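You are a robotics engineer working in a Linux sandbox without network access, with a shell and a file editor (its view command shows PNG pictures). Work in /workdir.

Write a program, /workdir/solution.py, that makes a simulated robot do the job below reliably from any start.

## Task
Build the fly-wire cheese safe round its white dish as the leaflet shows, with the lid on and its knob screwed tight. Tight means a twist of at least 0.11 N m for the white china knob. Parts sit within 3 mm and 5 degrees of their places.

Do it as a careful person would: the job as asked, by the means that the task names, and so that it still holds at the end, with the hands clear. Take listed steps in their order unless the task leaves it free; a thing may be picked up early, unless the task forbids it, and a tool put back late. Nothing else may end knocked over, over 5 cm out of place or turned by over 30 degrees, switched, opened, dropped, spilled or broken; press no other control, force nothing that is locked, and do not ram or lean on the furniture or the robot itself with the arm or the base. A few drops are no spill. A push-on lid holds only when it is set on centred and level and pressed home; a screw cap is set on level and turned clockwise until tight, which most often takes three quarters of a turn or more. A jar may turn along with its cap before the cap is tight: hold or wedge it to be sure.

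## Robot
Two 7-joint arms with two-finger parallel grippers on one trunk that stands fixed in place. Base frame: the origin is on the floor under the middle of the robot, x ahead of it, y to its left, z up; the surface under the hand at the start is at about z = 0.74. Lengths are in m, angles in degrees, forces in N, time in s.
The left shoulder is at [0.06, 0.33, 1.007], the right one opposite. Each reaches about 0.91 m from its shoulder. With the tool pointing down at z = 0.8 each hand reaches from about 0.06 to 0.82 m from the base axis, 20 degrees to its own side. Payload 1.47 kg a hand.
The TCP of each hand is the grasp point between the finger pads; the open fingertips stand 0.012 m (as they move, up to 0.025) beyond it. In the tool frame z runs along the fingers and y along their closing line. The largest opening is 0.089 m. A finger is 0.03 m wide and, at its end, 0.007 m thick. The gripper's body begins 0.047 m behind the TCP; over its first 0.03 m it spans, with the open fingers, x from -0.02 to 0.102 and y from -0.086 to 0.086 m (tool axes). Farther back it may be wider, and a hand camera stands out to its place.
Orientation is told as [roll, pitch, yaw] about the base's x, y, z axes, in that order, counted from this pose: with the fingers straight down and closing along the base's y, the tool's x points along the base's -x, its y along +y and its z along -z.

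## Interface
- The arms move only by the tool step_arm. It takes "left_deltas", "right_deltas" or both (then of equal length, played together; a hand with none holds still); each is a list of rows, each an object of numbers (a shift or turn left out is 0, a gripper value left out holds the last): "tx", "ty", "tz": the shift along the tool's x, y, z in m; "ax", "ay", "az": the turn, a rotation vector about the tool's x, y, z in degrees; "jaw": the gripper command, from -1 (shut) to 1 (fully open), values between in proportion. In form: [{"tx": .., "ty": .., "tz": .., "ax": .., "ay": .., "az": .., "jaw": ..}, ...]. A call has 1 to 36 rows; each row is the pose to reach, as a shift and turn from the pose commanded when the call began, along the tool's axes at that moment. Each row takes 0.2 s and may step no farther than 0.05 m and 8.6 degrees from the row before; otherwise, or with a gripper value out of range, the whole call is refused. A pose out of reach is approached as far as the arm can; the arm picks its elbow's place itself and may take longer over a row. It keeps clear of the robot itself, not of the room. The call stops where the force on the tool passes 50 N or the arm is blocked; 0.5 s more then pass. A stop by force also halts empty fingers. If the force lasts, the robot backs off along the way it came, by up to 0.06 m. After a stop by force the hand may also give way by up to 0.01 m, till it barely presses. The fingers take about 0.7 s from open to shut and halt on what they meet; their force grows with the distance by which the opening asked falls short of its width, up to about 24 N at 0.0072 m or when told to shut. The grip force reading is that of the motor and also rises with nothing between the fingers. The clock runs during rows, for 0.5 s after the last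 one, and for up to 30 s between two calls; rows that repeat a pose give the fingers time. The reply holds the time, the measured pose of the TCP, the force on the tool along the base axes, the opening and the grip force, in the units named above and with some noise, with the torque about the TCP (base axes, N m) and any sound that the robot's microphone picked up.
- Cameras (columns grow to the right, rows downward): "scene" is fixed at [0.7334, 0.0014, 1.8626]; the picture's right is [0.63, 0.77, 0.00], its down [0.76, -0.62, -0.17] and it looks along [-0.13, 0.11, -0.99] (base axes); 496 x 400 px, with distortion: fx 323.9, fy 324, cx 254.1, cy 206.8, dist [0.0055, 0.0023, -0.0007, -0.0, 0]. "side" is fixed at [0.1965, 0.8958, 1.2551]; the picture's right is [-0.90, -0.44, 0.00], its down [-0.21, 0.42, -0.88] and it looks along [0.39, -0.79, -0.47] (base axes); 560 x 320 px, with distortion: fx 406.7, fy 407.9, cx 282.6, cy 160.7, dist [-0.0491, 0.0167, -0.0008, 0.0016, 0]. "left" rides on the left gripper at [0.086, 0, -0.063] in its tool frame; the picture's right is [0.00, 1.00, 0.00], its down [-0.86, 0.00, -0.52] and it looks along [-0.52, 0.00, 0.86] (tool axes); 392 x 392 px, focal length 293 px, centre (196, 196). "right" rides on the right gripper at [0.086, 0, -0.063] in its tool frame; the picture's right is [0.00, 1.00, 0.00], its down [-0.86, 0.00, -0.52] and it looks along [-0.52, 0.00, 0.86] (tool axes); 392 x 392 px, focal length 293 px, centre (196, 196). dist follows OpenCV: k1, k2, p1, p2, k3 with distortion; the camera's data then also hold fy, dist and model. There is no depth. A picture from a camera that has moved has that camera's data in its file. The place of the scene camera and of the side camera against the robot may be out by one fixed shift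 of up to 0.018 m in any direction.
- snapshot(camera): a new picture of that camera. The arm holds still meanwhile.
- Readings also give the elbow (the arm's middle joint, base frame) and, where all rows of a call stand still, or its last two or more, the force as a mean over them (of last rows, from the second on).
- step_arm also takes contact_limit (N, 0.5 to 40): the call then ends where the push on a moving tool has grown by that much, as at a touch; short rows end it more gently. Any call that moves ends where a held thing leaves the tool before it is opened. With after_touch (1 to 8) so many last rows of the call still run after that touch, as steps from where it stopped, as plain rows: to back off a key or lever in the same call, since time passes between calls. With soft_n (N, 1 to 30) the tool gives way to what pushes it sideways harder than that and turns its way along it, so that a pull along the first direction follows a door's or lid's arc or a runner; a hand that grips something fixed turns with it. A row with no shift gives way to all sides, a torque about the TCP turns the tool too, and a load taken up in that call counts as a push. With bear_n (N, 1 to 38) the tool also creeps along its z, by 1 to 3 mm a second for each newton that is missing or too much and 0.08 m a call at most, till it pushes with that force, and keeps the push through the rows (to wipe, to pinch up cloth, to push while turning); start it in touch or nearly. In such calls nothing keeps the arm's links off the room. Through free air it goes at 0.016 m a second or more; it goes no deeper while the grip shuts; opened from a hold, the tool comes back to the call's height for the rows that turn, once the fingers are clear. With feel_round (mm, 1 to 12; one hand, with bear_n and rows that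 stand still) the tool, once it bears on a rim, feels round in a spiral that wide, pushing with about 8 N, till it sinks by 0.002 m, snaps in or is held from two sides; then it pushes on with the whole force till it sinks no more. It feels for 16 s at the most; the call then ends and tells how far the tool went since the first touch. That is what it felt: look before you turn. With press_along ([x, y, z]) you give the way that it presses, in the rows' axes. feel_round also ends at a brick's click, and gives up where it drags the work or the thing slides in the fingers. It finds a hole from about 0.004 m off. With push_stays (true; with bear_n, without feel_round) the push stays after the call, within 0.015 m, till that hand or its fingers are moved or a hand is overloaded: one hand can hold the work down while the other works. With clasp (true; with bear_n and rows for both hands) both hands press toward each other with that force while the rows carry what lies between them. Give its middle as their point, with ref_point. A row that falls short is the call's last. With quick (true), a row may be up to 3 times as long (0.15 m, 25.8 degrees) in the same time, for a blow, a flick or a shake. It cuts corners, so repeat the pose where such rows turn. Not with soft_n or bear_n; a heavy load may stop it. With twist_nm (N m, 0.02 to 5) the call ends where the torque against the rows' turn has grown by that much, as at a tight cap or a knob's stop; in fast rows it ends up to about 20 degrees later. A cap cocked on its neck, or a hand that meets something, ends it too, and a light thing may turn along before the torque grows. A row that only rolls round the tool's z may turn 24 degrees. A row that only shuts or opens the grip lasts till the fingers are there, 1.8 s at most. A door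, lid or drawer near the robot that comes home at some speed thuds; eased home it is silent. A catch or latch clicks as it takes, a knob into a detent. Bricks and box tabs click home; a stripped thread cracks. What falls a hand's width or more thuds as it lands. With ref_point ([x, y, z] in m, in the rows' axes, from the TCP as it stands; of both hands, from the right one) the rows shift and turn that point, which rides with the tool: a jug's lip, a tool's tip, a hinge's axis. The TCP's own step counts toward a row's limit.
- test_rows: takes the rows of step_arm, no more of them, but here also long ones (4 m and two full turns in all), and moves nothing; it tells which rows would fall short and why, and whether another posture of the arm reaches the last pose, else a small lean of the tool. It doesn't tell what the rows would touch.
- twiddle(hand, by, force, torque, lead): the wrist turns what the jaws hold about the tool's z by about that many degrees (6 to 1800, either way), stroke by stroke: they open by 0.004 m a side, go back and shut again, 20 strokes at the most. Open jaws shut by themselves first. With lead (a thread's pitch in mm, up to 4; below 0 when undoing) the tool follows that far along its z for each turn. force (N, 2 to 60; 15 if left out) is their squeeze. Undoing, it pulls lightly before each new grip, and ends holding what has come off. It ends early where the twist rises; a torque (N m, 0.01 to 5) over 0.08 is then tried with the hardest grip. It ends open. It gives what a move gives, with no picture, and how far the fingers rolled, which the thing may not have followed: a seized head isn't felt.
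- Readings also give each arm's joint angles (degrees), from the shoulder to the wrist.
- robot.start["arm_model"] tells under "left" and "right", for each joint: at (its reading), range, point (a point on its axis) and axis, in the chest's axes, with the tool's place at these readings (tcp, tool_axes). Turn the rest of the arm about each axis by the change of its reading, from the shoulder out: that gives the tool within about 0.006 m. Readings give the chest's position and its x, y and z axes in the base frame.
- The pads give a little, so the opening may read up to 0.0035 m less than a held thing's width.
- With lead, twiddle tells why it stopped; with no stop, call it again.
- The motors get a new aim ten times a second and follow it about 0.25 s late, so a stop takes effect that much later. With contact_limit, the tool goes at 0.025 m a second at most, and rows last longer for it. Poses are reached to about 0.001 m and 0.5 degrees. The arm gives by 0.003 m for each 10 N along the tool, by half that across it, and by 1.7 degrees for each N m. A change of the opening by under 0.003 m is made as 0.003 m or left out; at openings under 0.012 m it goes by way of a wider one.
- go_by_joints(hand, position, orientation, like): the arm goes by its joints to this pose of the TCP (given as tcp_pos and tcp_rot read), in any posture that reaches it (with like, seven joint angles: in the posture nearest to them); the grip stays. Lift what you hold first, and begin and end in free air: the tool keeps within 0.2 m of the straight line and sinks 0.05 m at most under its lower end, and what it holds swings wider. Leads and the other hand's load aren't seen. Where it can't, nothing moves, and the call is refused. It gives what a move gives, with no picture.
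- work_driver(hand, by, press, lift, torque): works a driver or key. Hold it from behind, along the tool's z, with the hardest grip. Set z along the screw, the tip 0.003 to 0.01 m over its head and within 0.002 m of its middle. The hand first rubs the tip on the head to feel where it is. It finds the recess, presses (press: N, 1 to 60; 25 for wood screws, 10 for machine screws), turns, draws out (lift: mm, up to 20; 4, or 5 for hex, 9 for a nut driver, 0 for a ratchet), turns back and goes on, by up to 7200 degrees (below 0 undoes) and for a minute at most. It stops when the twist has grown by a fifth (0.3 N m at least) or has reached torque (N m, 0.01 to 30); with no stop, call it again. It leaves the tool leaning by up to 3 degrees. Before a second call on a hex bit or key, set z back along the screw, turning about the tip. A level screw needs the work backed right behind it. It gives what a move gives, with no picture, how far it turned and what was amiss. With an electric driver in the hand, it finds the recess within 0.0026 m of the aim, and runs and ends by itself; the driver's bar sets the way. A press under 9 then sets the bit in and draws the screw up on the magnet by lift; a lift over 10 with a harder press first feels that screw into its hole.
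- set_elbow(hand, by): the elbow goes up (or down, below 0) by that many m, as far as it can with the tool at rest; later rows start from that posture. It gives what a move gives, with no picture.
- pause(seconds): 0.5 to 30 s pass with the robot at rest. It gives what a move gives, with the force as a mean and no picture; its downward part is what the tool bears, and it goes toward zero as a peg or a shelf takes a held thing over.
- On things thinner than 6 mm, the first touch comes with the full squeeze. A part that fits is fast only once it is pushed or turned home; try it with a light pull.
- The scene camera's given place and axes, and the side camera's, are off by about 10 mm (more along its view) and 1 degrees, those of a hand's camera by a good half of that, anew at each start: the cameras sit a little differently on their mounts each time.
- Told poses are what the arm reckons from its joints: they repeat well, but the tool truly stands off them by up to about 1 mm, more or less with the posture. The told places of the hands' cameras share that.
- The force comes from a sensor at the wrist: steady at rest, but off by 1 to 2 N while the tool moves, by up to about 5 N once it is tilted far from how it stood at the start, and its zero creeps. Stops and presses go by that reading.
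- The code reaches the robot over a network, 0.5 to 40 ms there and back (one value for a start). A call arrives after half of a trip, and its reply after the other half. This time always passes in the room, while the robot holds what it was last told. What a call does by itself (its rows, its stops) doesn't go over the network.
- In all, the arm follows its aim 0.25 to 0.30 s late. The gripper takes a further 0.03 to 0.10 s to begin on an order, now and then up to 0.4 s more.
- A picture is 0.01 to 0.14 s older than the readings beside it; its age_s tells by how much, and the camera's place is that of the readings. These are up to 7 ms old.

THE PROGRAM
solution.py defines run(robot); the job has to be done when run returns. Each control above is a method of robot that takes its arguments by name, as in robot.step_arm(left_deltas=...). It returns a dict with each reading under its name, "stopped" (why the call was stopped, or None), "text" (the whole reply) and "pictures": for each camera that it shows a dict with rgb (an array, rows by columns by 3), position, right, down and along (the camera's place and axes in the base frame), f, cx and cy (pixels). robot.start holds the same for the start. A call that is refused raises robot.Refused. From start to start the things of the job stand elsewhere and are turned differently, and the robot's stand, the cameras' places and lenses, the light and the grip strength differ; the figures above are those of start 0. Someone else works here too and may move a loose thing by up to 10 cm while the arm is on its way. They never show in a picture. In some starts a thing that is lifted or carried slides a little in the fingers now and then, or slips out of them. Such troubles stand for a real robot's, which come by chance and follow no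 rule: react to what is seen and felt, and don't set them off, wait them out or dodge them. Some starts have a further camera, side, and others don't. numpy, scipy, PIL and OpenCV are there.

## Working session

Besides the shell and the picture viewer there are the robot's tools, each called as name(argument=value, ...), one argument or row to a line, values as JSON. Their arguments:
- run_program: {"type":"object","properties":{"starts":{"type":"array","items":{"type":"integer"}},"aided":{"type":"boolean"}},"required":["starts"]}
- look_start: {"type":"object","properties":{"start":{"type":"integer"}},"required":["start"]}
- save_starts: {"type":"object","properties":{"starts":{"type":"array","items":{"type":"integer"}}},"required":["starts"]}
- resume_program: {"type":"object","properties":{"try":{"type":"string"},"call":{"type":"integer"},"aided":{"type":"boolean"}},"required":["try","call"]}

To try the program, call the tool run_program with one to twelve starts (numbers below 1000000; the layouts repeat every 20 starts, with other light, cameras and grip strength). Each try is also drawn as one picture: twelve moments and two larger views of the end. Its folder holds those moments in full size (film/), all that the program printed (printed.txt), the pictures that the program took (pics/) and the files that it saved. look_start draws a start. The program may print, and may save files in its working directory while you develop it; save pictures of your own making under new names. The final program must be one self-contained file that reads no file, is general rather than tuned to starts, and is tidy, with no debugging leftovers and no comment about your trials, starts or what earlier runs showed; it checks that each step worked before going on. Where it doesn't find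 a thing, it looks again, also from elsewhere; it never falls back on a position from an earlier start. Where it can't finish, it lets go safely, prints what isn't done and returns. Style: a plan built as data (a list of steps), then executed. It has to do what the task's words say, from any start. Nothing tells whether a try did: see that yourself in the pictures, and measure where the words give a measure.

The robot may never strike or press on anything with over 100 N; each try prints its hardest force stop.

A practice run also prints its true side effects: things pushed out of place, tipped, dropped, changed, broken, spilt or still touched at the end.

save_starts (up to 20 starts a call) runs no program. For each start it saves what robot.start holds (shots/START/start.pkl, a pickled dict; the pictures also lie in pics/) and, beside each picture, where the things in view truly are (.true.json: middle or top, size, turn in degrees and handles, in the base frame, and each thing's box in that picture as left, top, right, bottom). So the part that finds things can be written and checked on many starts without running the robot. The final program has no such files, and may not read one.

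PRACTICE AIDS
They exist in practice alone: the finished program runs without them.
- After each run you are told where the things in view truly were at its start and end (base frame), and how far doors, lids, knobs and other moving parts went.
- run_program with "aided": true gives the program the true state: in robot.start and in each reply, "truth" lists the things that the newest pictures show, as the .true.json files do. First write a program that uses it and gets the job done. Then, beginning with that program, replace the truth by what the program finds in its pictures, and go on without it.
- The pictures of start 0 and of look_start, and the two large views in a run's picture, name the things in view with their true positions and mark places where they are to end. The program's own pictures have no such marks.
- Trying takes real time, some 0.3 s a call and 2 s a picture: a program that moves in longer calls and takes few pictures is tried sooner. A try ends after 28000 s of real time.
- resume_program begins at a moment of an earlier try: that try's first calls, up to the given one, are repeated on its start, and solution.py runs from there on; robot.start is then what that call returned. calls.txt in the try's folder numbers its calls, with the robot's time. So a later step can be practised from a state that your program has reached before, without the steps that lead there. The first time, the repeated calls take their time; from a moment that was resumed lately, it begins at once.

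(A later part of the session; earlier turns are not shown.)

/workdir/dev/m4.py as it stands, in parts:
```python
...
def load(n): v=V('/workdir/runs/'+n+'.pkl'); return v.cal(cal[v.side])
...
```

```bash
cd /workdir && cat src/30_search.py src/40_geometry.py src/50_arm.py
```

```text
# ---------------------------------------------------------------------------- finding by colour

CELL = 0.004
GRID = np.stack(np.meshgrid(np.arange(0.15, 1.15, CELL), np.arange(-0.76, 0.76, CELL), TABLE, indexing="ij"), -1)[:, :, 0]
# Warmth, greenness and brightness against the table's, and how much each of them varies.
COLOURS = {"oak": ((0.42, 0.04, 0.0), (0.12, 0.06, 0.35)), "green": ((-0.06, 0.16, -0.1), (0.12, 0.06, 0.4)),
           "brown": ((0.23, 0.0, -0.4), (0.11, 0.05, 0.18)), "white": ((0.05, 0.0, 0.25), (0.06, 0.04, 0.12)),
           "paper": ((0.09, 0.0, 0.25), (0.05, 0.03, 0.15)), "table": ((0.0, 0.0, 0.0), (0.05, 0.03, 0.3))}


def tints(picture):
    """The warmth, greenness and brightness of each pixel against those of the table round it."""
    red, green, blue = np.moveaxis(np.log(cv2.GaussianBlur(picture.rgb.astype(np.float32), (0, 0), 0.8) + 6), -1, 0)
    tint = np.stack([red - blue, green - (red + blue) / 2, (red + green + blue) / 3], -1)
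    plain = tint[tint[..., 2] > np.percentile(tint[..., 2], 90) - 0.6]
    plain = plain[plain[:, 1] < np.percentile(plain[:, 1], 75)]
    tint -= np.median(plain[plain[:, 0] < np.percentile(plain[:, 0], 40)], axis=0)
    bare = (np.abs(tint) < (0.03, 0.03, 0.5)).all(-1).astype(np.float32)
    tint[..., 2] -= cv2.GaussianBlur(bare * tint[..., 2], (0, 0), 25) / (cv2.GaussianBlur(bare, (0, 0), 25) + 0.02)
    return tint


def uncovered(picture, things):
    """Which pixels show none of the (shape, pose) pairs."""
    mask = np.ones(picture.rgb.shape[:2], np.float32)
    for shape, place in list(things) + picture.fingers():
        for corners in picture.project(shape.corners(place)):
            cv2.fillConvexPoly(mask, cv2.convexHull(np.clip(corners, -2000, 2000).astype(np.int32)), 0)
    return cv2.erode(mask, np.ones((5, 5)))


class Overview:
    """Maps of the table's colours from pictures taken high above it, without the things that are known."""

    def __init__(self, pictures, known=()):
        self.views = [(picture, tints(picture), uncovered(picture, known)) for picture in pictures]
        self.table = np.ones(GRID.shape[:2], bool)
        bare = self.likeness("table") - 0.25
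        for axis in (0, 1, 0):
            sums = np.r_[0, np.cumsum((bare * self.table.any(1 - axis, keepdims=True)).sum(axis))]
            end = np.argmax(sums - np.minimum.accumulate(sums))
            run = (np.arange(len(sums) - 1) >= sums[:end + 1].argmin()) & (np.arange(len(sums) - 1) < end)
            self.table = self.table.any(1 - axis, keepdims=True) & np.expand_dims(run, axis)

    def leave_out(self, things):
        self.views = [(picture, tint, mask * uncovered(picture, things)) for picture, tint, mask in self.views]

    def likeness(self, colour, height=0.0):
        """How well each cell, taken at a height over the table, matches a colour; 0 where it was not seen."""
        middle, width = map(np.float32, COLOURS[colour])
        total, weight = 0.0, 0.05
        for picture, tint, mask in self.views:
            pixels = picture.project(GRID + height * UP)
            seen = sample(mask, pixels) * picture.inside(pixels)
            total = total + seen * sample(np.exp(-0.5 * (((tint - middle) / width) ** 2).sum(-1)), pixels)
            weight = weight + seen
        return (total / weight).astype(np.float32)

    def candidates(self, things, yaws, count=3):
        """The best (score, pose) pairs for a group of (shape, pose) pairs that stands on the table."""
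        maps, best, best_yaw = {}, np.full(GRID.shape[:2], -1.0), np.zeros(GRID.shape[:2])
        for yaw in yaws:
            score = 0
            for layer, kernel in stencils([(shape, pose(yaw=yaw) @ place) for shape, place in things]).items():
                if layer not in maps:
                    maps[layer] = self.likeness(*layer)
                score = score + cv2.filter2D(maps[layer], -1, kernel, borderType=cv2.BORDER_CONSTANT)
            best_yaw[score > best] = yaw
            best = np.maximum(best, score)
        found, best = [], np.where(self.table, best, -1)
        for _ in range(count):
            at = np.unravel_index(best.argmax(), best.shape)
            found.append((best[at], pose(*GRID[at], best_yaw[at])))
            best[np.linalg.norm(GRID - GRID[at], axis=2) < 0.03] = -1
        return found


def stencils(things):
    """For each colour and height in a group's top view, a filter that weighs its patch against the brim round it."""
    tops = sorted(((corners[:, 2].max(), shape.colour, corners[:, :2]) for shape, place in things
                   for corners in shape.corners(place)), key=lambda top: top[0])
    half = int(max(np.abs(outline).max() for _, _, outline in tops) / CELL) + 5
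    layers, labels = [], np.full((2 * half + 1, 2 * half + 1), -1, np.int32)
    for height, colour, outline in tops:
        layer = colour, round(height / 0.015) * 0.015
        layers += [layer] * (layer not in layers)
        hull = cv2.convexHull(np.rint((outline[:, ::-1] / CELL + half) * 16).astype(np.int32))
        cv2.fillConvexPoly(labels, hull, layers.index(layer), shift=4)
    filters, total = {}, 0.0
    for i, layer in enumerate(layers):
        patch = labels == i
        alike = np.isin(labels, [j for j, other in enumerate(layers) if other[0] == layer[0]])
        brim = cv2.dilate(patch.astype(np.uint8), np.ones((9, 9))) * ~alike
        if brim.any() and layer[1] < 0.2:
            weight = min(patch.sum(), brim.sum())
            filters[layer], total = (patch / patch.sum() - brim / brim.sum()) * weight, total + weight
    return {layer: np.float32(kernel / total) for layer, kernel in filters.items()}
# --------------------------------------------------------------------------- reach and clearance

SHOULDERS = {"left": np.array([0.06, 0.33, 1.007]), "right": np.array([0.06, -0.33, 1.007])}
SENSES = {"left": np.array([-1, 1, -1, 1, -1, 1, -1]), "right": np.ones(7)}
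LINKS = [(0, 0, 0), (0, 0, 0.293), (0.0525, 0, 0), (-0.0775, 0, 0.3425), (0, 0, 0), (-0.076, 0, 0.097), (0, 0, 0.15)]
DOWN = np.diag([-1.0, 1.0, -1.0, 1.0])
MOUNT = pose(0.086, 0, -0.063, 90, 0, -31.15)


def turns(axis, angles):
    """The 4 x 4 matrices of turns about one axis."""
    cos, sin = np.cos(np.radians(angles)), np.sin(np.radians(angles))
    i, j = (axis + 1) % 3, (axis + 2) % 3
    out = np.tile(np.eye(4), (len(cos), 1, 1))
    out[:, i, i] = out[:, j, j] = cos
    out[:, j, i], out[:, i, j] = sin, -sin
    return out


def link_frames(side, joints):
    """The frame at the end of each link for rows of joint angles; the last one is the tool's."""
    frames = [pose(*SHOULDERS[side])]
    for i, angles in enumerate((np.atleast_2d(joints) * SENSES[side]).T):
        frames.append(frames[-1] @ turns(2 - i % 2, angles) @ pose(*LINKS[i]))
    return frames[1:-1] + [frames[-1] @ pose(yaw=180)]


def solve(side, tools):
    """Elbow-up joint angles for poses of the tool, and the reach to spare (below 0: out of reach)."""
    tools = np.reshape(tools, (-1, 4, 4))
    along = tools[:, :3, 2]
    flange = tools[:, :3, 3] - (LINKS[5][2] + LINKS[6][2]) * along - SHOULDERS[side]
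    upper, fore = np.hypot(LINKS[2][0], LINKS[1][2]), np.hypot(LINKS[3][0], LINKS[3][2])
    forearm = unit(flange * (1, 1, 0))
    for _ in range(14):
        wrist = flange + LINKS[5][0] * unit(forearm - (forearm * along).sum(1, keepdims=True) * along)
        span = np.linalg.norm(wrist, axis=1)
        heading, slope = np.arctan2(wrist[:, 1], wrist[:, 0]), np.arccos(wrist[:, 2] / span)
        bends = [np.arccos(np.clip((a * a + span * span - b * b) / (2 * a * span), -1, 1))
                 for a, b in ((upper, fore), (fore, upper))]
        lift = slope - bends[0] - np.arctan2(LINKS[2][0], LINKS[1][2])
        dip = slope + bends[1] - np.arctan2(LINKS[3][0], LINKS[3][2])
        before, forearm = forearm, np.c_[np.sin(dip) * np.cos(heading), np.sin(dip) * np.sin(heading), np.cos(dip)]
    joints = np.degrees(np.c_[heading, lift, 0 * lift, dip - lift, np.zeros((len(tools), 3))])
    rest = (turns(2, joints[:, 0]) @ turns(1, np.degrees(dip))).transpose(0, 2, 1) @ tools
    joints[:, 4:] = np.degrees(np.c_[np.arctan2(rest[:, 1, 2], rest[:, 0, 2]), np.arccos(np.clip(rest[:, 2, 2], -1, 1)),
                                     np.arctan2(-rest[:, 2, 1], rest[:, 2, 0])])
    within = ((np.abs(joints) < (100, 100, 1, 165, 100, 150, 160)).all(1) & (joints[:, 5] > 20)
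              & (np.linalg.norm(forearm - before, axis=1) < 0.01))
    return joints * SENSES[side], np.where(within, upper + fore - span, -1.0)


def strain(joints, spare):
    """A cost for postures near the arm's limits."""
    limits = np.maximum(np.abs(joints) - (70, 70, 0, 140, 30, 120, 130), 0).sum(1) + np.maximum(40 - joints[:, 5], 0)
    return limits / 40 + np.maximum(0.03 - spare, 0) / 0.02


def hand_balls(opening):
    """Balls (x, y, z, radius) that fill the hand and its camera, in the tool's frame."""
    tip, half = fingertip(opening), opening / 2
    balls = [(0, 0, -0.09, 0.04), (0, 0, -0.13, 0.045), (0, 0, -0.18, 0.05), (0, 0, -0.235, 0.055),
             (0.088, 0, -0.08, 0.028), (0.085, 0, -0.12, 0.018), (0.06, 0, -0.145, 0.02)]
    for sign in (-1, 1):
        balls += [(x, sign * (half + 0.0035), tip - z, 0.0035) for x in (-0.0125, 0, 0.0125) for z in (0.0035, 0.013, 0.026)]
        balls += [(x, sign * (half + 0.008), tip - z, 0.008) for x in (-0.008, 0.008) for z in (0.026, 0.04)]
        balls += [(0, sign * (half + 0.018), tip - 0.058, 0.018), (0, sign * (half / 2 + 0.035), -0.068, 0.025)]
    return np.array(balls)


def part_balls(shape):
    """Small balls along the edges of a shape's blocks."""
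    points = []
    for middle, half in shape.blocks:
        grid = np.array(list(product(*[spread(-h, h, 0.012) for h in half])))
        points.append(middle + grid[np.isclose(np.abs(grid), half).sum(1) >= 2])
    return np.c_[np.concatenate(points), np.zeros(sum(map(len, points)))]


def arm_balls(side, joints, riders):
    """The middles and radii of balls that fill the arm, and of `riders` on its tool, for rows of joint angles."""
    frames = link_frames(side, joints)
    shoulder, elbow, wrist, flange = (frames[i][:, :3, 3] for i in (0, 2, 3, 5))
    links = [a + (b - a) * t for a, b in ((shoulder, elbow), (elbow, wrist)) for t in (0.35, 0.7, 1.0)] + [flange]
    riding = riders[:, :3] @ frames[6][:, :3, :3].transpose(0, 2, 1) + frames[6][:, None, :3, 3]
    return np.concatenate([np.stack(links, 1), riding], 1), np.r_[[0.085] * 6, 0.05, riders[:, 3]]


class Obstacles:
    """The blocks of (shape, pose) pairs."""

    def __init__(self, things):
        blocks = [(inverse(place @ pose(*middle)), half) for shape, place in things for middle, half in shape.blocks]
        self.backs = np.array([back[:3] for back, _ in blocks], np.float32).reshape(-1, 3, 4)
        self.halves = np.array([half for _, half in blocks], np.float32).reshape(-1, 3)

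    def gaps(self, middles, radii):
        """The least gap to any block for each row of balls."""
        points = middles.astype(np.float32)
        least = np.full(points.shape[:2], 1.0, np.float32)
        for back, half in zip(self.backs, self.halves):
            over = np.abs(points @ back[:, :3].T + back[:, 3]) - half
            outside = np.maximum(over, 0)
            least = np.minimum(least, np.sqrt(np.einsum("ijk,ijk->ij", outside, outside)) + np.minimum(over.max(2), 0))
        return (least - radii).min(1)


def between(a, b, shares):
    """Poses on the straight way from a to b."""
    turn = Rotation.from_matrix(a[:3, :3].T @ b[:3, :3]).as_rotvec()
    out = np.tile(np.eye(4), (len(shares), 1, 1))
    out[:, :3, :3] = a[:3, :3] @ Rotation.from_rotvec(np.outer(shares, turn)).as_matrix()
    out[:, :3, 3] = a[:3, 3] + np.outer(shares, b[:3, 3] - a[:3, 3])
    return out


def raised(side, tool, by):
    """The tool's pose lifted, and drawn toward the shoulder as far as its reach asks."""
    inward = unit((SHOULDERS[side] - tool[:3, 3]) * (1, 1, 0))
    tries = np.array([shifted(tool, by * UP + step * inward) for step in np.arange(0, 0.2, 0.005)])
    return tries[np.argmax(solve(side, tries)[1] > 0.008)]


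def view_pose(mount, target, distance, heading, slant):
    """The tool's pose for a look at a point, from the side of `heading`, `slant` off the vertical."""
    return pose(*target, heading, slant) @ pose(0, 0, distance, -90, 0, 180) @ inverse(mount)


# ------------------------------------------------------------------------------------------ arms

class Arm:
    """One arm: its readings, the pose that it was last told to take and its camera's place on the tool."""

    def __init__(self, robot, side):
        self.robot, self.side, self.mount = robot, side, MOUNT
        self.read(robot.start)
        self.aim = self.tool

    def read(self, reply):
        roll, pitch, yaw = reply[self.side + "_tcp_rot"]
        self.tool = pose(*reply[self.side + "_tcp_pos"], yaw, pitch, roll) @ DOWN
        self.joints, self.force, self.torque = (np.array(reply[f"{self.side}_{name}"], float)
                                                for name in ("joint angles", "contact_force", "wrist_torque"))
        self.opening, self.stopped = reply[self.side + "_opening"], reply.get("stopped")
        self.reply = reply

    def play(self, rows, goal, **options):
        """Plays rows that lead to `goal`; tells whether they ran to their end."""
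        self.read(self.robot.step_arm(**{self.side + "_deltas": rows}, **options))
        arrived = not self.stopped and "bear_n" not in options and apart(self.tool, goal)[0] < 0.005
        self.aim = goal if arrived else self.tool
        return arrived

    def slide(self, goal, step=0.03, turn=7.0, **options):
        """Moves straight to a pose; tells whether it got there."""
        way = inverse(self.aim) @ goal
        twist = Rotation.from_matrix(way[:3, :3]).as_rotvec(degrees=True)
        count = int(np.clip(np.ceil(max(np.linalg.norm(way[:3, 3]) / step, np.linalg.norm(twist) / turn)), 1, 36))
        rows = [dict(zip(("tx", "ty", "tz", "ax", "ay", "az"), map(float, np.r_[way[:3, 3], twist] * (i + 1) / count)))
                for i in range(count)]
        return self.play(rows, goal, **options)

    def swing(self, goal):
        """Goes to a pose by the joints."""
        angles = Rotation.from_matrix((goal @ DOWN)[:3, :3]).as_euler("xyz", degrees=True)
        self.read(self.robot.go_by_joints(hand=self.side, position=goal[:3, 3].tolist(), orientation=angles.tolist(),
                                          like=solve(self.side, goal)[0][0].tolist()))
        self.aim = self.tool if self.stopped else goal
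        if self.stopped:
            raise Trouble(f"the {self.side} arm was stopped on its way")

    def jaws(self, opening):
        self.play([{"jaw": float(np.clip(2 * opening / WIDEST - 1, -1, 1))}] * 2, self.aim)

    def rest(self, seconds=0.5):
        self.read(self.robot.pause(seconds=seconds))

    def look(self):
        self.rest()
        data = self.robot.snapshot(camera=self.side)["pictures"][self.side]
        return Picture(data, self.tool @ self.mount, self.tool, self.opening)
```

```bash
cd /workdir && cat dev/lib.py dev/c2.py dev/c5.py dev/t.py dev/expS.py dev/pr.sh; ls dev runs
```

```text
import glob,pickle,json,sys,time
for _f in sorted(glob.glob('/workdir/src/*.py')): exec(compile(open(_f).read(),_f,'exec'))
from mont import mont
np.set_printoptions(precision=4,suppress=True,linewidth=170)
DOWN_=np.diag([-1.,1,-1,1])
def tool_of(r,side):
    ro,pi,ya=r[side+'_tcp_rot']; return pose(*r[side+'_tcp_pos'],ya,pi,ro)@DOWN_
MOUNT0=pose(0.092,0,-0.073,90,0,-31.15)
def oldpic(f,mount=MOUNT0):
    r=pickle.load(open('/workdir/runs/'+f+'.pkl','rb')); side=list(r['pictures'])[0]; t=tool_of(r['last'],side)
    return Picture(r['pictures'][side],t@mount,t,r['last'][side+'_opening'])
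def startpic(s,side,mount=MOUNT0):
    r=pickle.load(open(f'/workdir/shots/{s}/start.pkl','rb'))
    if side in('scene','side'): return Picture(r['pictures'][side])
    t=tool_of(r,side); return Picture(r['pictures'][side],t@mount,t,r[side+'_opening'])
def draw(fit,S=3,crop=True,gamma=0.75,size=620):
    ims={}
    for pic,px,n,_ in fit.lines():
        if id(pic) not in ims: ims[id(pic)]=[cv2.resize((255*(pic.rgb[:,:,::-1]/255.)**gamma).astype(np.uint8),None,fx=S,fy=S,interpolation=cv2.INTER_CUBIC),[]]
        im,al=ims[id(pic)]; al+=list(px)
        for p in px: cv2.circle(im,tuple(int(v) for v in np.round((p+.5)*S-.5)),1,(0,0,255),-1)
    out=[]
    for im,al in ims.values():
        if crop and al:
            lo=np.maximum((np.min(al,0)-12)*S,0).astype(int); hi=((np.max(al,0)+12)*S).astype(int); im=im[lo[1]:hi[1],lo[0]:hi[0]]
        f=min(1,size/max(im.shape)); out.append(cv2.resize(im,None,fx=f,fy=f,interpolation=cv2.INTER_AREA))
    return out
def sheet(ims,out='/workdir/pics/a.png',cols=4,H=480):
    rows=[]
    for i in range(0,len(ims),cols):
        r=np.zeros((H,cols*H,3),np.uint8)
        for j,im in enumerate(ims[i:i+cols]):
            s=H/max(im.shape[:2]); im=cv2.resize(im,None,fx=s,fy=s,interpolation=cv2.INTER_AREA)[:H,:H]; r[:im.shape[0],j*H:j*H+im.shape[1]]=im
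        rows.append(r)
    cv2.imwrite(out,np.vstack(rows))
def rdir(s): return f"{'014' if s<10 else '015'}_start{s}"
def survey(s,side,i,mount=MOUNT): return oldpic(f'{rdir(s)}/{side}{i}',mount)
def truth(s):
    out={}
    for t in pickle.load(open(f'/workdir/runs/{rdir(s)}/start.pkl','rb'))['truth']:
        n=t['name']; k=('post_rack' if n=='post rack' else 'panel_rack' if n=='panel rack' else 'post' if 'post' in n else 'panel' if 'panel' in n else 'base' if 'base' in n else 'frame' if 'frame' in n else 'lid' if 'lid' in n else 'dish' if 'dish' in n else 'knob' if 'knob' in n else n)
        out.setdefault(k,[]).append(pose(*t['centre'][:2],TABLE,t.get('yaw',0)))
    if 'panel_rack' not in out: 
        p=out['panel'][0].copy(); p[:3,3]=np.mean([m[:3,3] for m in out['panel']],0); out['panel_rack']=[p]
    return out
from lib import *
def finger_mount(pics):
    best=None
    for z in (0,-0.008,0.008):
        m0=MOUNT@pose(0,0,z); F={id(p):finger_shape(p.opening) for p in pics}
        f=Fit(lambda x:[(p,p.tool@m0@pose(*x),F[id(p)],p.tool) for p in pics],[.003,.003,.005,.4,.4,.4])
        if best is None or f.support>best[0].support+0.01: best=f,m0@pose(*f.x)
    return best
if __name__=='__main__':
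    M={}
    for s in range(20):
        for side in('left','right'):
            t0=time.time(); f,m=finger_mount([survey(s,side,0)]); M[s,side]=m
            d=inverse(MOUNT)@m
            print(s,side,f'{f.support:.2f}',f.count,(d[:3,3]*1e3).round(1),Rotation.from_matrix(d[:3,:3]).as_rotvec(degrees=True).round(2),f'{time.time()-t0:.1f}',end=' | ' if side=='left' else '\n')
    pickle.dump(M,open('fm.pkl','wb'))
from c3 import *
def joint(s,side,views,things=('base','frame','lid')):
    T=truth(s); m0=FM[s,side]; pics=[survey(s,side,i,m0) for i in views if os.path.exists(f'/workdir/runs/{rdir(s)}/{side}{i}.pkl')]
    P={k:T[k][0] for k in things if k in T}; F={id(p):finger_shape(p.opening) for p in pics}
    def rows(x):
        m=m0@pose(*x[:6]); return [(p,p.tool@m,SHAPES[k],P[k]@pose(x[6+3*j],x[7+3*j],0,x[8+3*j])) for j,k in enumerate(P) for p in pics]+[(p,p.tool@m,F[id(p)],p.tool) for p in pics]
    f=Fit(rows,[.001,.001,.001,.4,.4,.4]+[.003,.003,2]*len(P))
    return m0@pose(*f.x[:6]),f
R={};D=[]
for s in range(20):
    for side in('left','right'):
        a,fa=joint(s,side,range(3)); b,fb=joint(s,side,range(6)); R[s,side]=b
        pt=np.array([0,0,.12]); d=carry(a@inverse(b),pt)-pt; D.append(np.r_[d*1e3,apart(a,b)[1],fa.support,fb.support,min(v for v,n in fb.shares[-3:])])
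D=np.array(D); print(D.mean(0),D.std(0),np.abs(D).max(0),D.min(0),sep='\n'); pickle.dump(R,open('joint.pkl','wb'))
from lib import *
G={'base':([(SHAPES['base'],pose())],90),'frame':([(SHAPES['frame'],pose())],90),'lid':([(SHAPES['lid'],pose())],90),
 'panel_rack':([(SHAPES['panel_rack'],pose())]+[(SHAPES['panel'],p) for p in PANEL_SLOTS],180),
 'post_rack':([(SHAPES['post_rack'],pose())]+[(SHAPES['post'],p) for p in POST_SLOTS],180),
 'leaflet':([(SHAPES['leaflet'],pose())],-1),'dish':([(SHAPES['dish'],pose())],1),'knob':([(SHAPES['knob'],pose())],1)}
FM=pickle.load(open('fm.pkl','rb'))
for s in range(20):
    T=truth(s); t0=time.time()
    o=Overview([survey(s,side,i,FM[s,side]) for side in('left','right') for i in range(3)]); out=[]
    for k,(g,sym) in G.items():
        c=o.candidates(g,np.arange(0,sym,6) if sym>0 else np.arange(-18,19,3)); P=c[0][1]
        o.leave_out([(sh,P@p) for sh,p in g])
        if k in T: out.append(f"{k[:7]} {c[0][0]:.2f}/{c[1][0]:.2f} {np.linalg.norm((P-T[k][0])[:2,3])*1e3:.0f}mm"+(f" {(yaw_of(P)-yaw_of(T[k][0])+sym/2)%sym-sym/2:.0f}" if sym>1 else ''))
        else: out.append(f"{k[:4]} {c[0][0]:.2f}/{c[1][0]:.2f} {P[0,3]:.2f},{P[1,3]:.2f},{yaw_of(P):.0f}")
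    tb=GRID[o.table]; out=[f'x{tb[:,0].min():.3f} y{tb[:,1].min():.3f} {tb[:,1].max():.2f}']+out[3:]
    print(s,*out,f'{time.time()-t0:.1f}s',sep='|')


import pickle
def keep(arm, name):
    arm.rest(); r = arm.robot.snapshot(camera=arm.side); r['last'] = {k: v for k, v in arm.reply.items() if k != 'truth'}
    r.pop('truth', None); pickle.dump(r, open(name + '.pkl', 'wb'))
def run(robot):
    arms = {s: Arm(robot, s) for s in ('left', 'right')}
    park = {s: link_frames(s, [0, -42, 0, 125, 0, 60, 0])[-1][0] for s in arms}
    base = [t for t in robot.start['truth'] if 'base' in t['name']][0]
    pickle.dump(robot.start, open('start.pkl', 'wb'))
    for s, a in arms.items():
        a.swing(park[s]); chk(a)
    r = robot.snapshot(camera='scene'); pickle.dump(r, open('scene.pkl', 'wb'))
    for s, a in arms.items():
        g = 1 if s == 'left' else -1
        for i, (t, h, sl) in enumerate([((0.6, 0.28 * g), 0, -5), ((0.55, 0.05 * g), -90 * g, 0), ((0.55, 0.27 * g), 90 * g, 0)]):
            a.swing(view_pose(MOUNT, (*t, TABLE), 0.55, h, sl)); keep(a, f"{s}{i}"); chk(a)
        c = np.array(base['centre']); rad = np.degrees(np.arctan2(c[1] - SHOULDERS[s][1], c[0] - 0.06))
        for i, (h, w) in enumerate([(70, 0.05), (0, 0.03), (-70, 0.012)]):
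            for sl in (10, 0, 20, -10, 30):
                T = view_pose(MOUNT, c, 0.33, rad + h * g, -sl)
                if solve(s, T)[1][0] > 0.008:
                    a.swing(T); a.jaws(w); keep(a, f'{s}{3+i}'); chk(a); break
        a.swing(park[s]); chk(a)
def chk(a):
    if np.abs(a.joints - solve(a.side, a.aim)[0][0]).max() > 15: print('FLIP', a.side, a.joints, a.reply['time'])
#!/bin/bash
d=$(ls -d /workdir/runs/${1}* | tail -1)
sed 's/stopped in row \([0-9]*\).*/STOP row \1/' $d/printed.txt | grep -v '^STOP/short' | cut -c1-${2:-260}
dev:
build.sh
bundle.pkl
c1.py
c2.py
c3.py
c4.py
c5.py
cal3.pkl
expA.py
expB.py
expC.py
expD.py
expE.py
expF.py
expG.py
expS.py
exphead.py
explib.py
fm.pkl
joint.pkl
lib.py
m1.py
m2.py
m3.py
m3.txt
m4.py
m5.py
m6.py
meas.py
mont.py
mount3.pkl
plotlay.py
pr.sh
t.py
t2.py
t_kin.py

runs:
002_start4
003_start0
004_start3
005_start3
006_start3
007_start7
008_start3
009_start3
010_start3
011_start3
012_start3
013_start3
014_start0
014_start1
014_start2
014_start3
014_start4
014_start5
014_start6
014_start7
014_start8
014_start9
015_start10
015_start11
015_start12
015_start13
015_start14
015_start15
015_start16
015_start17
015_start18
015_start19
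```

View /workdir/start0/pics/000_scene.png

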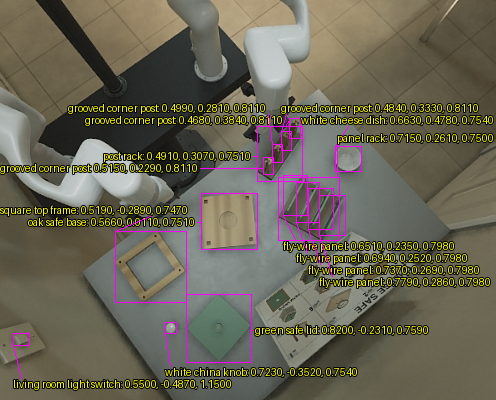

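View /workdir/pics/lay.png

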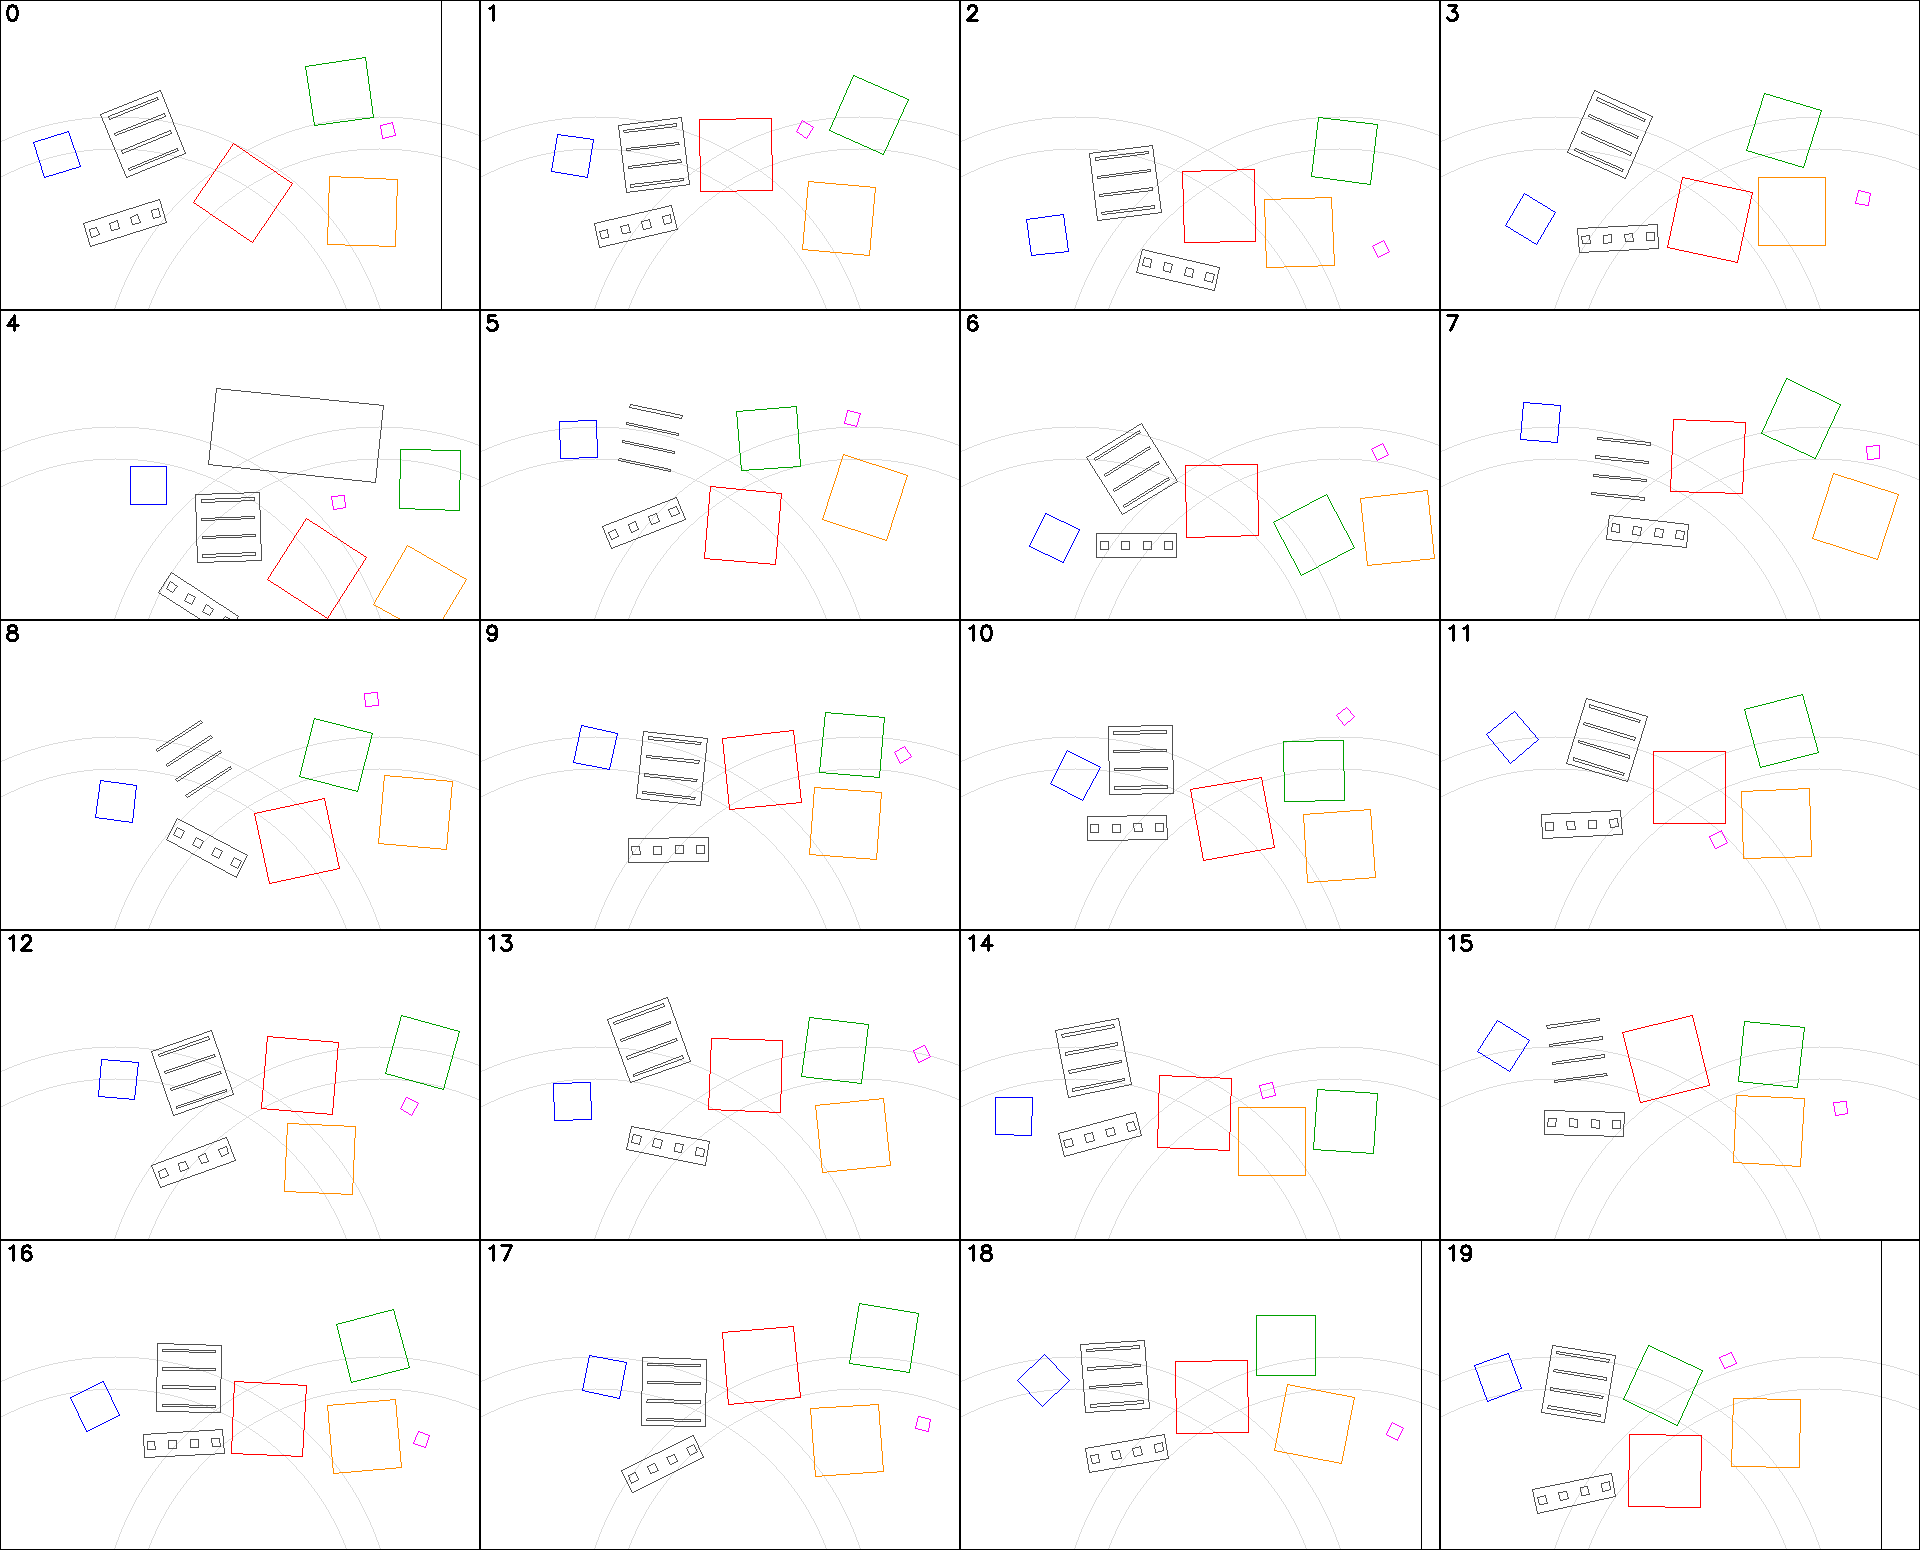

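```bash
cd /workdir && cat dev/explib.py | head -120; python3 -c "
import pickle
r=pickle.load(open('runs/014_start0/start.pkl','rb'))
for t in r['truth']: print(t)
"; cat dev/c3.py | head -20
```

```text
import numpy as np, cv2, pickle, time
from scipy.spatial.transform import Rotation as Rot
np.set_printoptions(precision=4,suppress=True,linewidth=160)
R0=np.diag([-1.,1.,-1.])
def rpy(r,p,y): return Rot.from_euler('xyz',[r,p,y],degrees=True).as_matrix()@R0
def torpy(R): return Rot.from_matrix(R@R0).as_euler('xyz',degrees=True)
def Rz(a): a=np.radians(a); c,s=np.cos(a),np.sin(a); return np.array([[c,-s,0],[s,c,0],[0,0,1.]])
def Ry(a): a=np.radians(a); c,s=np.cos(a),np.sin(a); return np.array([[c,0,s],[0,1,0],[-s,0,c]])
def SH(side): return np.array([0.06,0.33 if side=='left' else -0.33,1.007])
def fk(side,q):
    s=-1 if side=='left' else 1
    R=Rz(s*q[0])@Ry(q[1]); p=SH(side)+R@[0,0,.293]; R=R@Rz(s*q[2]); e=p+R@[.0525,0,0]; R=R@Ry(q[3])
    w=e+R@[-.0775,0,.3425]; R=R@Rz(s*q[4])@Ry(q[5]); f=w+R@[-.076,0,.097]; R=R@Rz(s*q[6])
    return f+R@[0,0,.15],R@np.diag([-1.,-1,1]),e,w
def ik(side,p,R):
    s=-1 if side=='left' else 1
    S=SH(side); z=R[:,2]; o=np.array(p)-0.247*z-S
    a=np.array([o[0],o[1],0.]); a/=np.linalg.norm(a)
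    l1=np.hypot(.293,.0525); l2=np.hypot(.0775,.3425)
    for i in range(12):
        u=a-(a@z)*z; u/=np.linalg.norm(u); w=o-0.076*u
        az=np.arctan2(w[1],w[0]); r=np.hypot(w[0],w[1]); d=np.linalg.norm(w); dd=min(d,l1+l2-1e-6)
        t=np.arctan2(r,w[2]); t1=t-np.arccos((l1*l1+dd*dd-l2*l2)/(2*l1*dd)); t2=t+np.arccos((l2*l2+dd*dd-l1*l1)/(2*l2*dd))
        q2=t1-np.arctan2(.0525,.293); f=t2+np.arctan2(.0775,.3425)
        a=np.array([np.sin(f)*np.cos(az),np.sin(f)*np.sin(az),np.cos(f)])
    M=Rz(np.degrees(az))@Ry(np.degrees(f)); zl=M.T@z
    q5=np.degrees(np.arctan2(zl[1],zl[0])); q6=np.degrees(np.arccos(zl[2]))
    M=M@Rz(q5)@Ry(q6); x=M.T@(-R[:,0]); q7=np.degrees(np.arctan2(x[1],x[0]))
    return np.array([s*np.degrees(az),np.degrees(q2),0,np.degrees(f-q2),s*q5,q6,s*q7]), l1+l2-d
class Arm:
    def __init__(s,robot,side):
        s.robot=robot; s.side=side; s.take(robot.start); s.sync()
    def take(s,r):
        s.r=r; s.p=np.array(r[s.side+'_tcp_pos']); s.R=rpy(*r[s.side+'_tcp_rot']); s.q=np.array(r[s.side+'_joint angles'])
        s.F=np.array(r[s.side+'_contact_force']); s.T=np.array(r[s.side+'_wrist_torque']); s.w=r[s.side+'_opening']
    def sync(s): s.cp=s.p.copy(); s.cR=s.R.copy()
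    def say(s,tag):
        r=s.r; extra=[l for l in r['text'].split('\n') if not l.startswith(('time','left_','right_','chest','left joints allow','right joints allow','stops so far','hardest'))]
        print(f"{tag} t={r['time']} p={s.p} rot={r[s.side+'_tcp_rot']} F={s.F} T={s.T} w={s.w} g={r[s.side+'_finger_force']}",*extra)
    def rows(s,p,R,step=0.04,astep=8.0,jaw=None):
        d=s.cR.T@(np.array(p)-s.cp); rv=Rot.from_matrix(s.cR.T@R).as_rotvec(degrees=True)
        n=int(max(1,np.ceil(np.linalg.norm(d)/step),np.ceil(np.linalg.norm(rv)/astep)))
        out=[]
        for i in range(1,n+1):
            a=d*i/n; b=rv*i/n
            row=dict(tx=a[0],ty=a[1],tz=a[2],ax=b[0],ay=b[1],az=b[2])
            if jaw is not None: row['jaw']=jaw
            out.append({k:float(v) for k,v in row.items()})
        return out
    def go(s,p=None,R=None,step=0.04,astep=8.0,jaw=None,hold=0,**kw):
        if R is None: R=s.cR
        if p is None: p=s.cp
        rows=s.rows(p,R,step,astep,jaw); rows+= [rows[-1]]*hold
        r=s.robot.step_arm(**{s.side+'_deltas':rows},**kw); s.take(r)
        if r['stopped'] or np.linalg.norm(s.p-p)>0.004 or 'bear_n' in kw:
            s.say('STOP/short'); s.sync()
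            if r['stopped'] and 'blocked' in r['stopped']: raise RuntimeError('blocked')
        else: s.cp=np.array(p,float); s.cR=R
        return r
    def by(s,d,**kw): return s.go(s.cp+np.array(d),**kw)
    def grip(s,w): return s.go(jaw=float(np.clip(w/0.0887*2-1,-1,1)),hold=1)
    def jump(s,p,R):
        q,m=ik(s.side,p,R); t=s.r['time']
        if m<0.002 or abs(q[6])>172: print('NOREACH',q,m); return None
        r=s.robot.go_by_joints(hand=s.side,position=[float(v) for v in p],orientation=[float(v) for v in torpy(R)],like=[float(v) for v in q]); s.take(r)
        s.cp=np.array(p,float); s.cR=R
        if r['stopped']: s.say('JUMPSTOP'); raise RuntimeError('stop')
        if np.abs(s.q-q).max()>3 or np.linalg.norm(s.p-p)>0.001: print('jump',round(r['time']-t,1),s.q,s.q-q,s.p-p)
        return r
    def snap(s,name):
        r=s.robot.snapshot(camera=s.side); pic=r['pictures'][s.side]; r['last']={k:v for k,v in s.r.items() if k!='truth'}
        cv2.imwrite(name+'.png',pic['rgb'][:,:,::-1]); pickle.dump(r,open(name+'.pkl','wb'))
        return pic
    def view(s,target,dist,yaw=0,pitch=0,roll=0):
        R=rpy(roll,pitch,yaw); along=R@np.array([-0.517,0,0.856]); cam=np.array(target)-along*dist
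        return cam-R@np.array([0.086,0,-0.063]),R
def thing(robot,name):
    return [t for t in robot.start['truth'] if name in t['name']]
{'name': 'oak safe base', 'centre': [0.566, 0.011, 0.751], 'size': [0.18, 0.18, 0.022], 'yaw': 146.0, 'tilt': 0, 'foot_top_z': [0.74, 0.762]}
{'name': 'grooved corner post', 'centre': [0.468, 0.384, 0.811], 'size': [0.02, 0.02, 0.131], 'yaw': -73.0, 'tilt': 0, 'foot_top_z': [0.746, 0.877]}
{'name': 'fly-wire panel', 'centre': [0.651, 0.235, 0.798], 'size': [0.133, 0.006, 0.104], 'yaw': -68.0, 'tilt': 0, 'foot_top_z': [0.746, 0.85]}
{'name': 'grooved corner post', 'centre': [0.484, 0.333, 0.811], 'size': [0.02, 0.02, 0.131], 'yaw': 17.0, 'tilt': 0, 'foot_top_z': [0.746, 0.877]}
{'name': 'fly-wire panel', 'centre': [0.694, 0.252, 0.798], 'size': [0.133, 0.006, 0.104], 'yaw': -68.0, 'tilt': 0, 'foot_top_z': [0.746, 0.85]}
{'name': 'grooved corner post', 'centre': [0.499, 0.281, 0.811], 'size': [0.02, 0.02, 0.131], 'yaw': -73.0, 'tilt': 0, 'foot_top_z': [0.746, 0.877]}
{'name': 'fly-wire panel', 'centre': [0.737, 0.269, 0.798], 'size': [0.133, 0.006, 0.104], 'yaw': -68.0, 'tilt': 0, 'foot_top_z': [0.746, 0.85]}
{'name': 'grooved corner post', 'centre': [0.515, 0.229, 0.811], 'size': [0.02, 0.02, 0.131], 'yaw': -163.0, 'tilt': 0, 'foot_top_z': [0.746, 0.877]}
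{'name': 'fly-wire panel', 'centre': [0.779, 0.286, 0.798], 'size': [0.133, 0.006, 0.104], 'yaw': -68.0, 'tilt': 0, 'foot_top_z': [0.746, 0.85]}
{'name': 'white cheese dish', 'centre': [0.663, 0.478, 0.754], 'size': [0.094, 0.092, 0.029], 'yaw': 108.0, 'tilt': 0, 'foot_top_z': [0.74, 0.769]}
{'name': 'square top frame', 'centre': [0.519, -0.289, 0.747], 'size': [0.17, 0.17, 0.014], 'yaw': -92.0, 'tilt': 0, 'foot_top_z': [0.74, 0.754]}
{'name': 'green safe lid', 'centre': [0.82, -0.231, 0.759], 'size': [0.15, 0.15, 0.039], 'yaw': -172.0, 'tilt': 0, 'foot_top_z': [0.74, 0.779]}
{'name': 'white china knob', 'centre': [0.723, -0.352, 0.754], 'size': [0.032, 0.032, 0.029], 'yaw': -78.0, 'tilt': 0, 'foot_top_z': [0.74, 0.769]}
{'name': 'post rack', 'centre': [0.491, 0.307, 0.751], 'size': [0.2, 0.06, 0.022], 'yaw': -73.0, 'tilt': 0, 'foot_top_z': [0.74, 0.762]}
{'name': 'panel rack', 'centre': [0.715, 0.261, 0.75], 'size': [0.16, 0.17, 0.02], 'yaw': -68.0, 'tilt': 0, 'foot_top_z': [0.74, 0.76]}
{'name': 'living room light switch', 'centre': [0.55, -0.487, 1.15], 'handles': [[0.55, -0.484, 1.15]], 'moves': 'slides', 'axis': [0.0, -1.0, 0.0], 'now': -0.0, 'shut_open': [0.0, 0.003]}
from lib import *
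import os
FM=pickle.load(open('fm.pkl','rb'))
def parts(w):
    full=finger_shape(w); out=[]
    tip=fingertip(w)
    for sign in(-1,1):
        for k in range(3):
            sh=Shape('black',0.0015,0); e=full.edges; p=e[:,0]
            kind=np.where(np.abs(e[:,1,0])>0.9,1,np.where(p[:,0]<0,0,2))
            sh.edges=e[(kind==k)&(np.sign(p[:,1])==sign)]; sh.blocks=full.blocks[:1]*0; out.append((sh,sign,k))
    return out
def bundle(s,side,views=range(6),free=True,things=('base','frame','lid')):
    T=truth(s); m0=FM[s,side]; pics=[survey(s,side,i,m0) for i in views if os.path.exists(f'/workdir/runs/{rdir(s)}/{side}{i}.pkl')]
    P={}
    for k in things:
        if k not in T: continue
        f=Fit(lambda x:[(p,p.camera,SHAPES[k],T[k][0]@pose(x[0],x[1],0,x[2])) for p in pics],[.002,.002,1]); P[k]=T[k][0]@pose(f.x[0],f.x[1],0,f.x[2])
    def things_rows(x):
        m=m0@pose(*x[:6]); return [(p,p.tool@m,SHAPES[k],P[k]@pose(x[6+3*j],x[7+3*j],0,x[8+3*j])) for j,k in enumerate(P) for p in pics]
```

```bash
cd /workdir && grep -l twiddle dev/*.py; wc -l dev/exp*.py; cat dev/expG.py | cut -c1-220; cat dev/expF.py | cut -c1-220 | head -70
```

```text
dev/expF.py
   22 dev/expA.py
   51 dev/expB.py
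   67 dev/expC.py
   25 dev/expD.py
   37 dev/expE.py
   21 dev/expF.py
   16 dev/expG.py
   27 dev/expS.py
   19 dev/exphead.py
   78 dev/explib.py
  363 total
def run(robot):
    R=Arm(robot,'right'); c=R.p.copy(); z=c[2]; tot=0
    def turn(a,per,dz=0,**k):
        n=int(np.ceil(abs(a)/per)); y=torpy(R.R)[2]
        r=robot.step_arm(right_deltas=[{'az':a*(i+1)/n,'tz':dz*(i+1)/n} for i in range(n)],**k); R.take(r); R.sync(); return r
    R.say('start')
    turn(90,15,bear_n=3,twist_nm=0.1); R.say('first'); tot=90
    for s in range(12):
        R.grip(0.042); R.say('open'); q7=R.q[6]
        turn(-130-q7,22); R.go([c[0],c[1],0.9415-tot/360*0.001],rpy(0,0,torpy(R.R)[2])); R.grip(0); R.say('shut'); q7=R.q[6]
        r=turn(260,10,dz=0.0007,twist_nm=0.06); tot+=R.q[6]-q7; R.say(f'turn {tot:.0f}')
        if r['stopped']: break
    for i in range(40):
        r=robot.step_arm(right_deltas=[{'az':1.},{'az':2.},{'az':2.},{'az':2.}]); R.take(r); print(i,R.q[6],R.T,R.F,R.w,[l for l in r['text'].split('\n') if 'sound' in l or 'heard' in l or 'crack' in l])
        if abs(R.T[2])>0.9 or R.q[6]>168: break
    R.grip(0.06); R.sync(); R.by([0,0,0.05])
def run(robot):
    R=Arm(robot,'right') if 'right_tcp_pos' in robot.start else None
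    if R is None:
        robot.start=robot.pause(seconds=0.5); R=Arm(robot,'right')
    R.by([0,0,0.005]); R.go([0.5009,-0.0550,0.952]); pic(R,'k0')
    R.go(R.cp-[0,0,0.02],step=0.001,contact_limit=3); R.say('knob in'); pic(R,'k1')
    R.take(robot.step_arm(right_deltas=[{}]*8,bear_n=4)); R.sync(); R.say('bear')
    for i in range(3):
        r=robot.step_arm(right_deltas=[{'az':10*(k+1)} for k in range(9)],bear_n=4,twist_nm=0.15); R.take(r); R.sync(); R.say('turn')
        if i==0:
            R.by([0,0,0.004],step=0.001,contact_limit=5); R.say('pull'); R.by([0,0,-0.004],step=0.001,contact_limit=3)
        break
    R.go(R=R.cR)
    for i in range(3):
        r=robot.twiddle(hand='right',by=720,force=15,torque=0.15,lead=1.0); R.take(r); R.sync(); R.say('twiddle'); print(r['text']); pic(R,f'k2{i}')
        if r['stopped']: break
    R.grip(0.032-0.01); R.say('regrip')
    for i in range(3):
        r=robot.step_arm(right_deltas=[{'az':0.5*(k+1)} for k in range(10)]+[{'az':5}]*2,twist_nm=0.2); R.take(r); R.sync(); R.say('turn')
        if r['stopped']: break
    R.grip(0.06); R.by([0,0,0.05])
```

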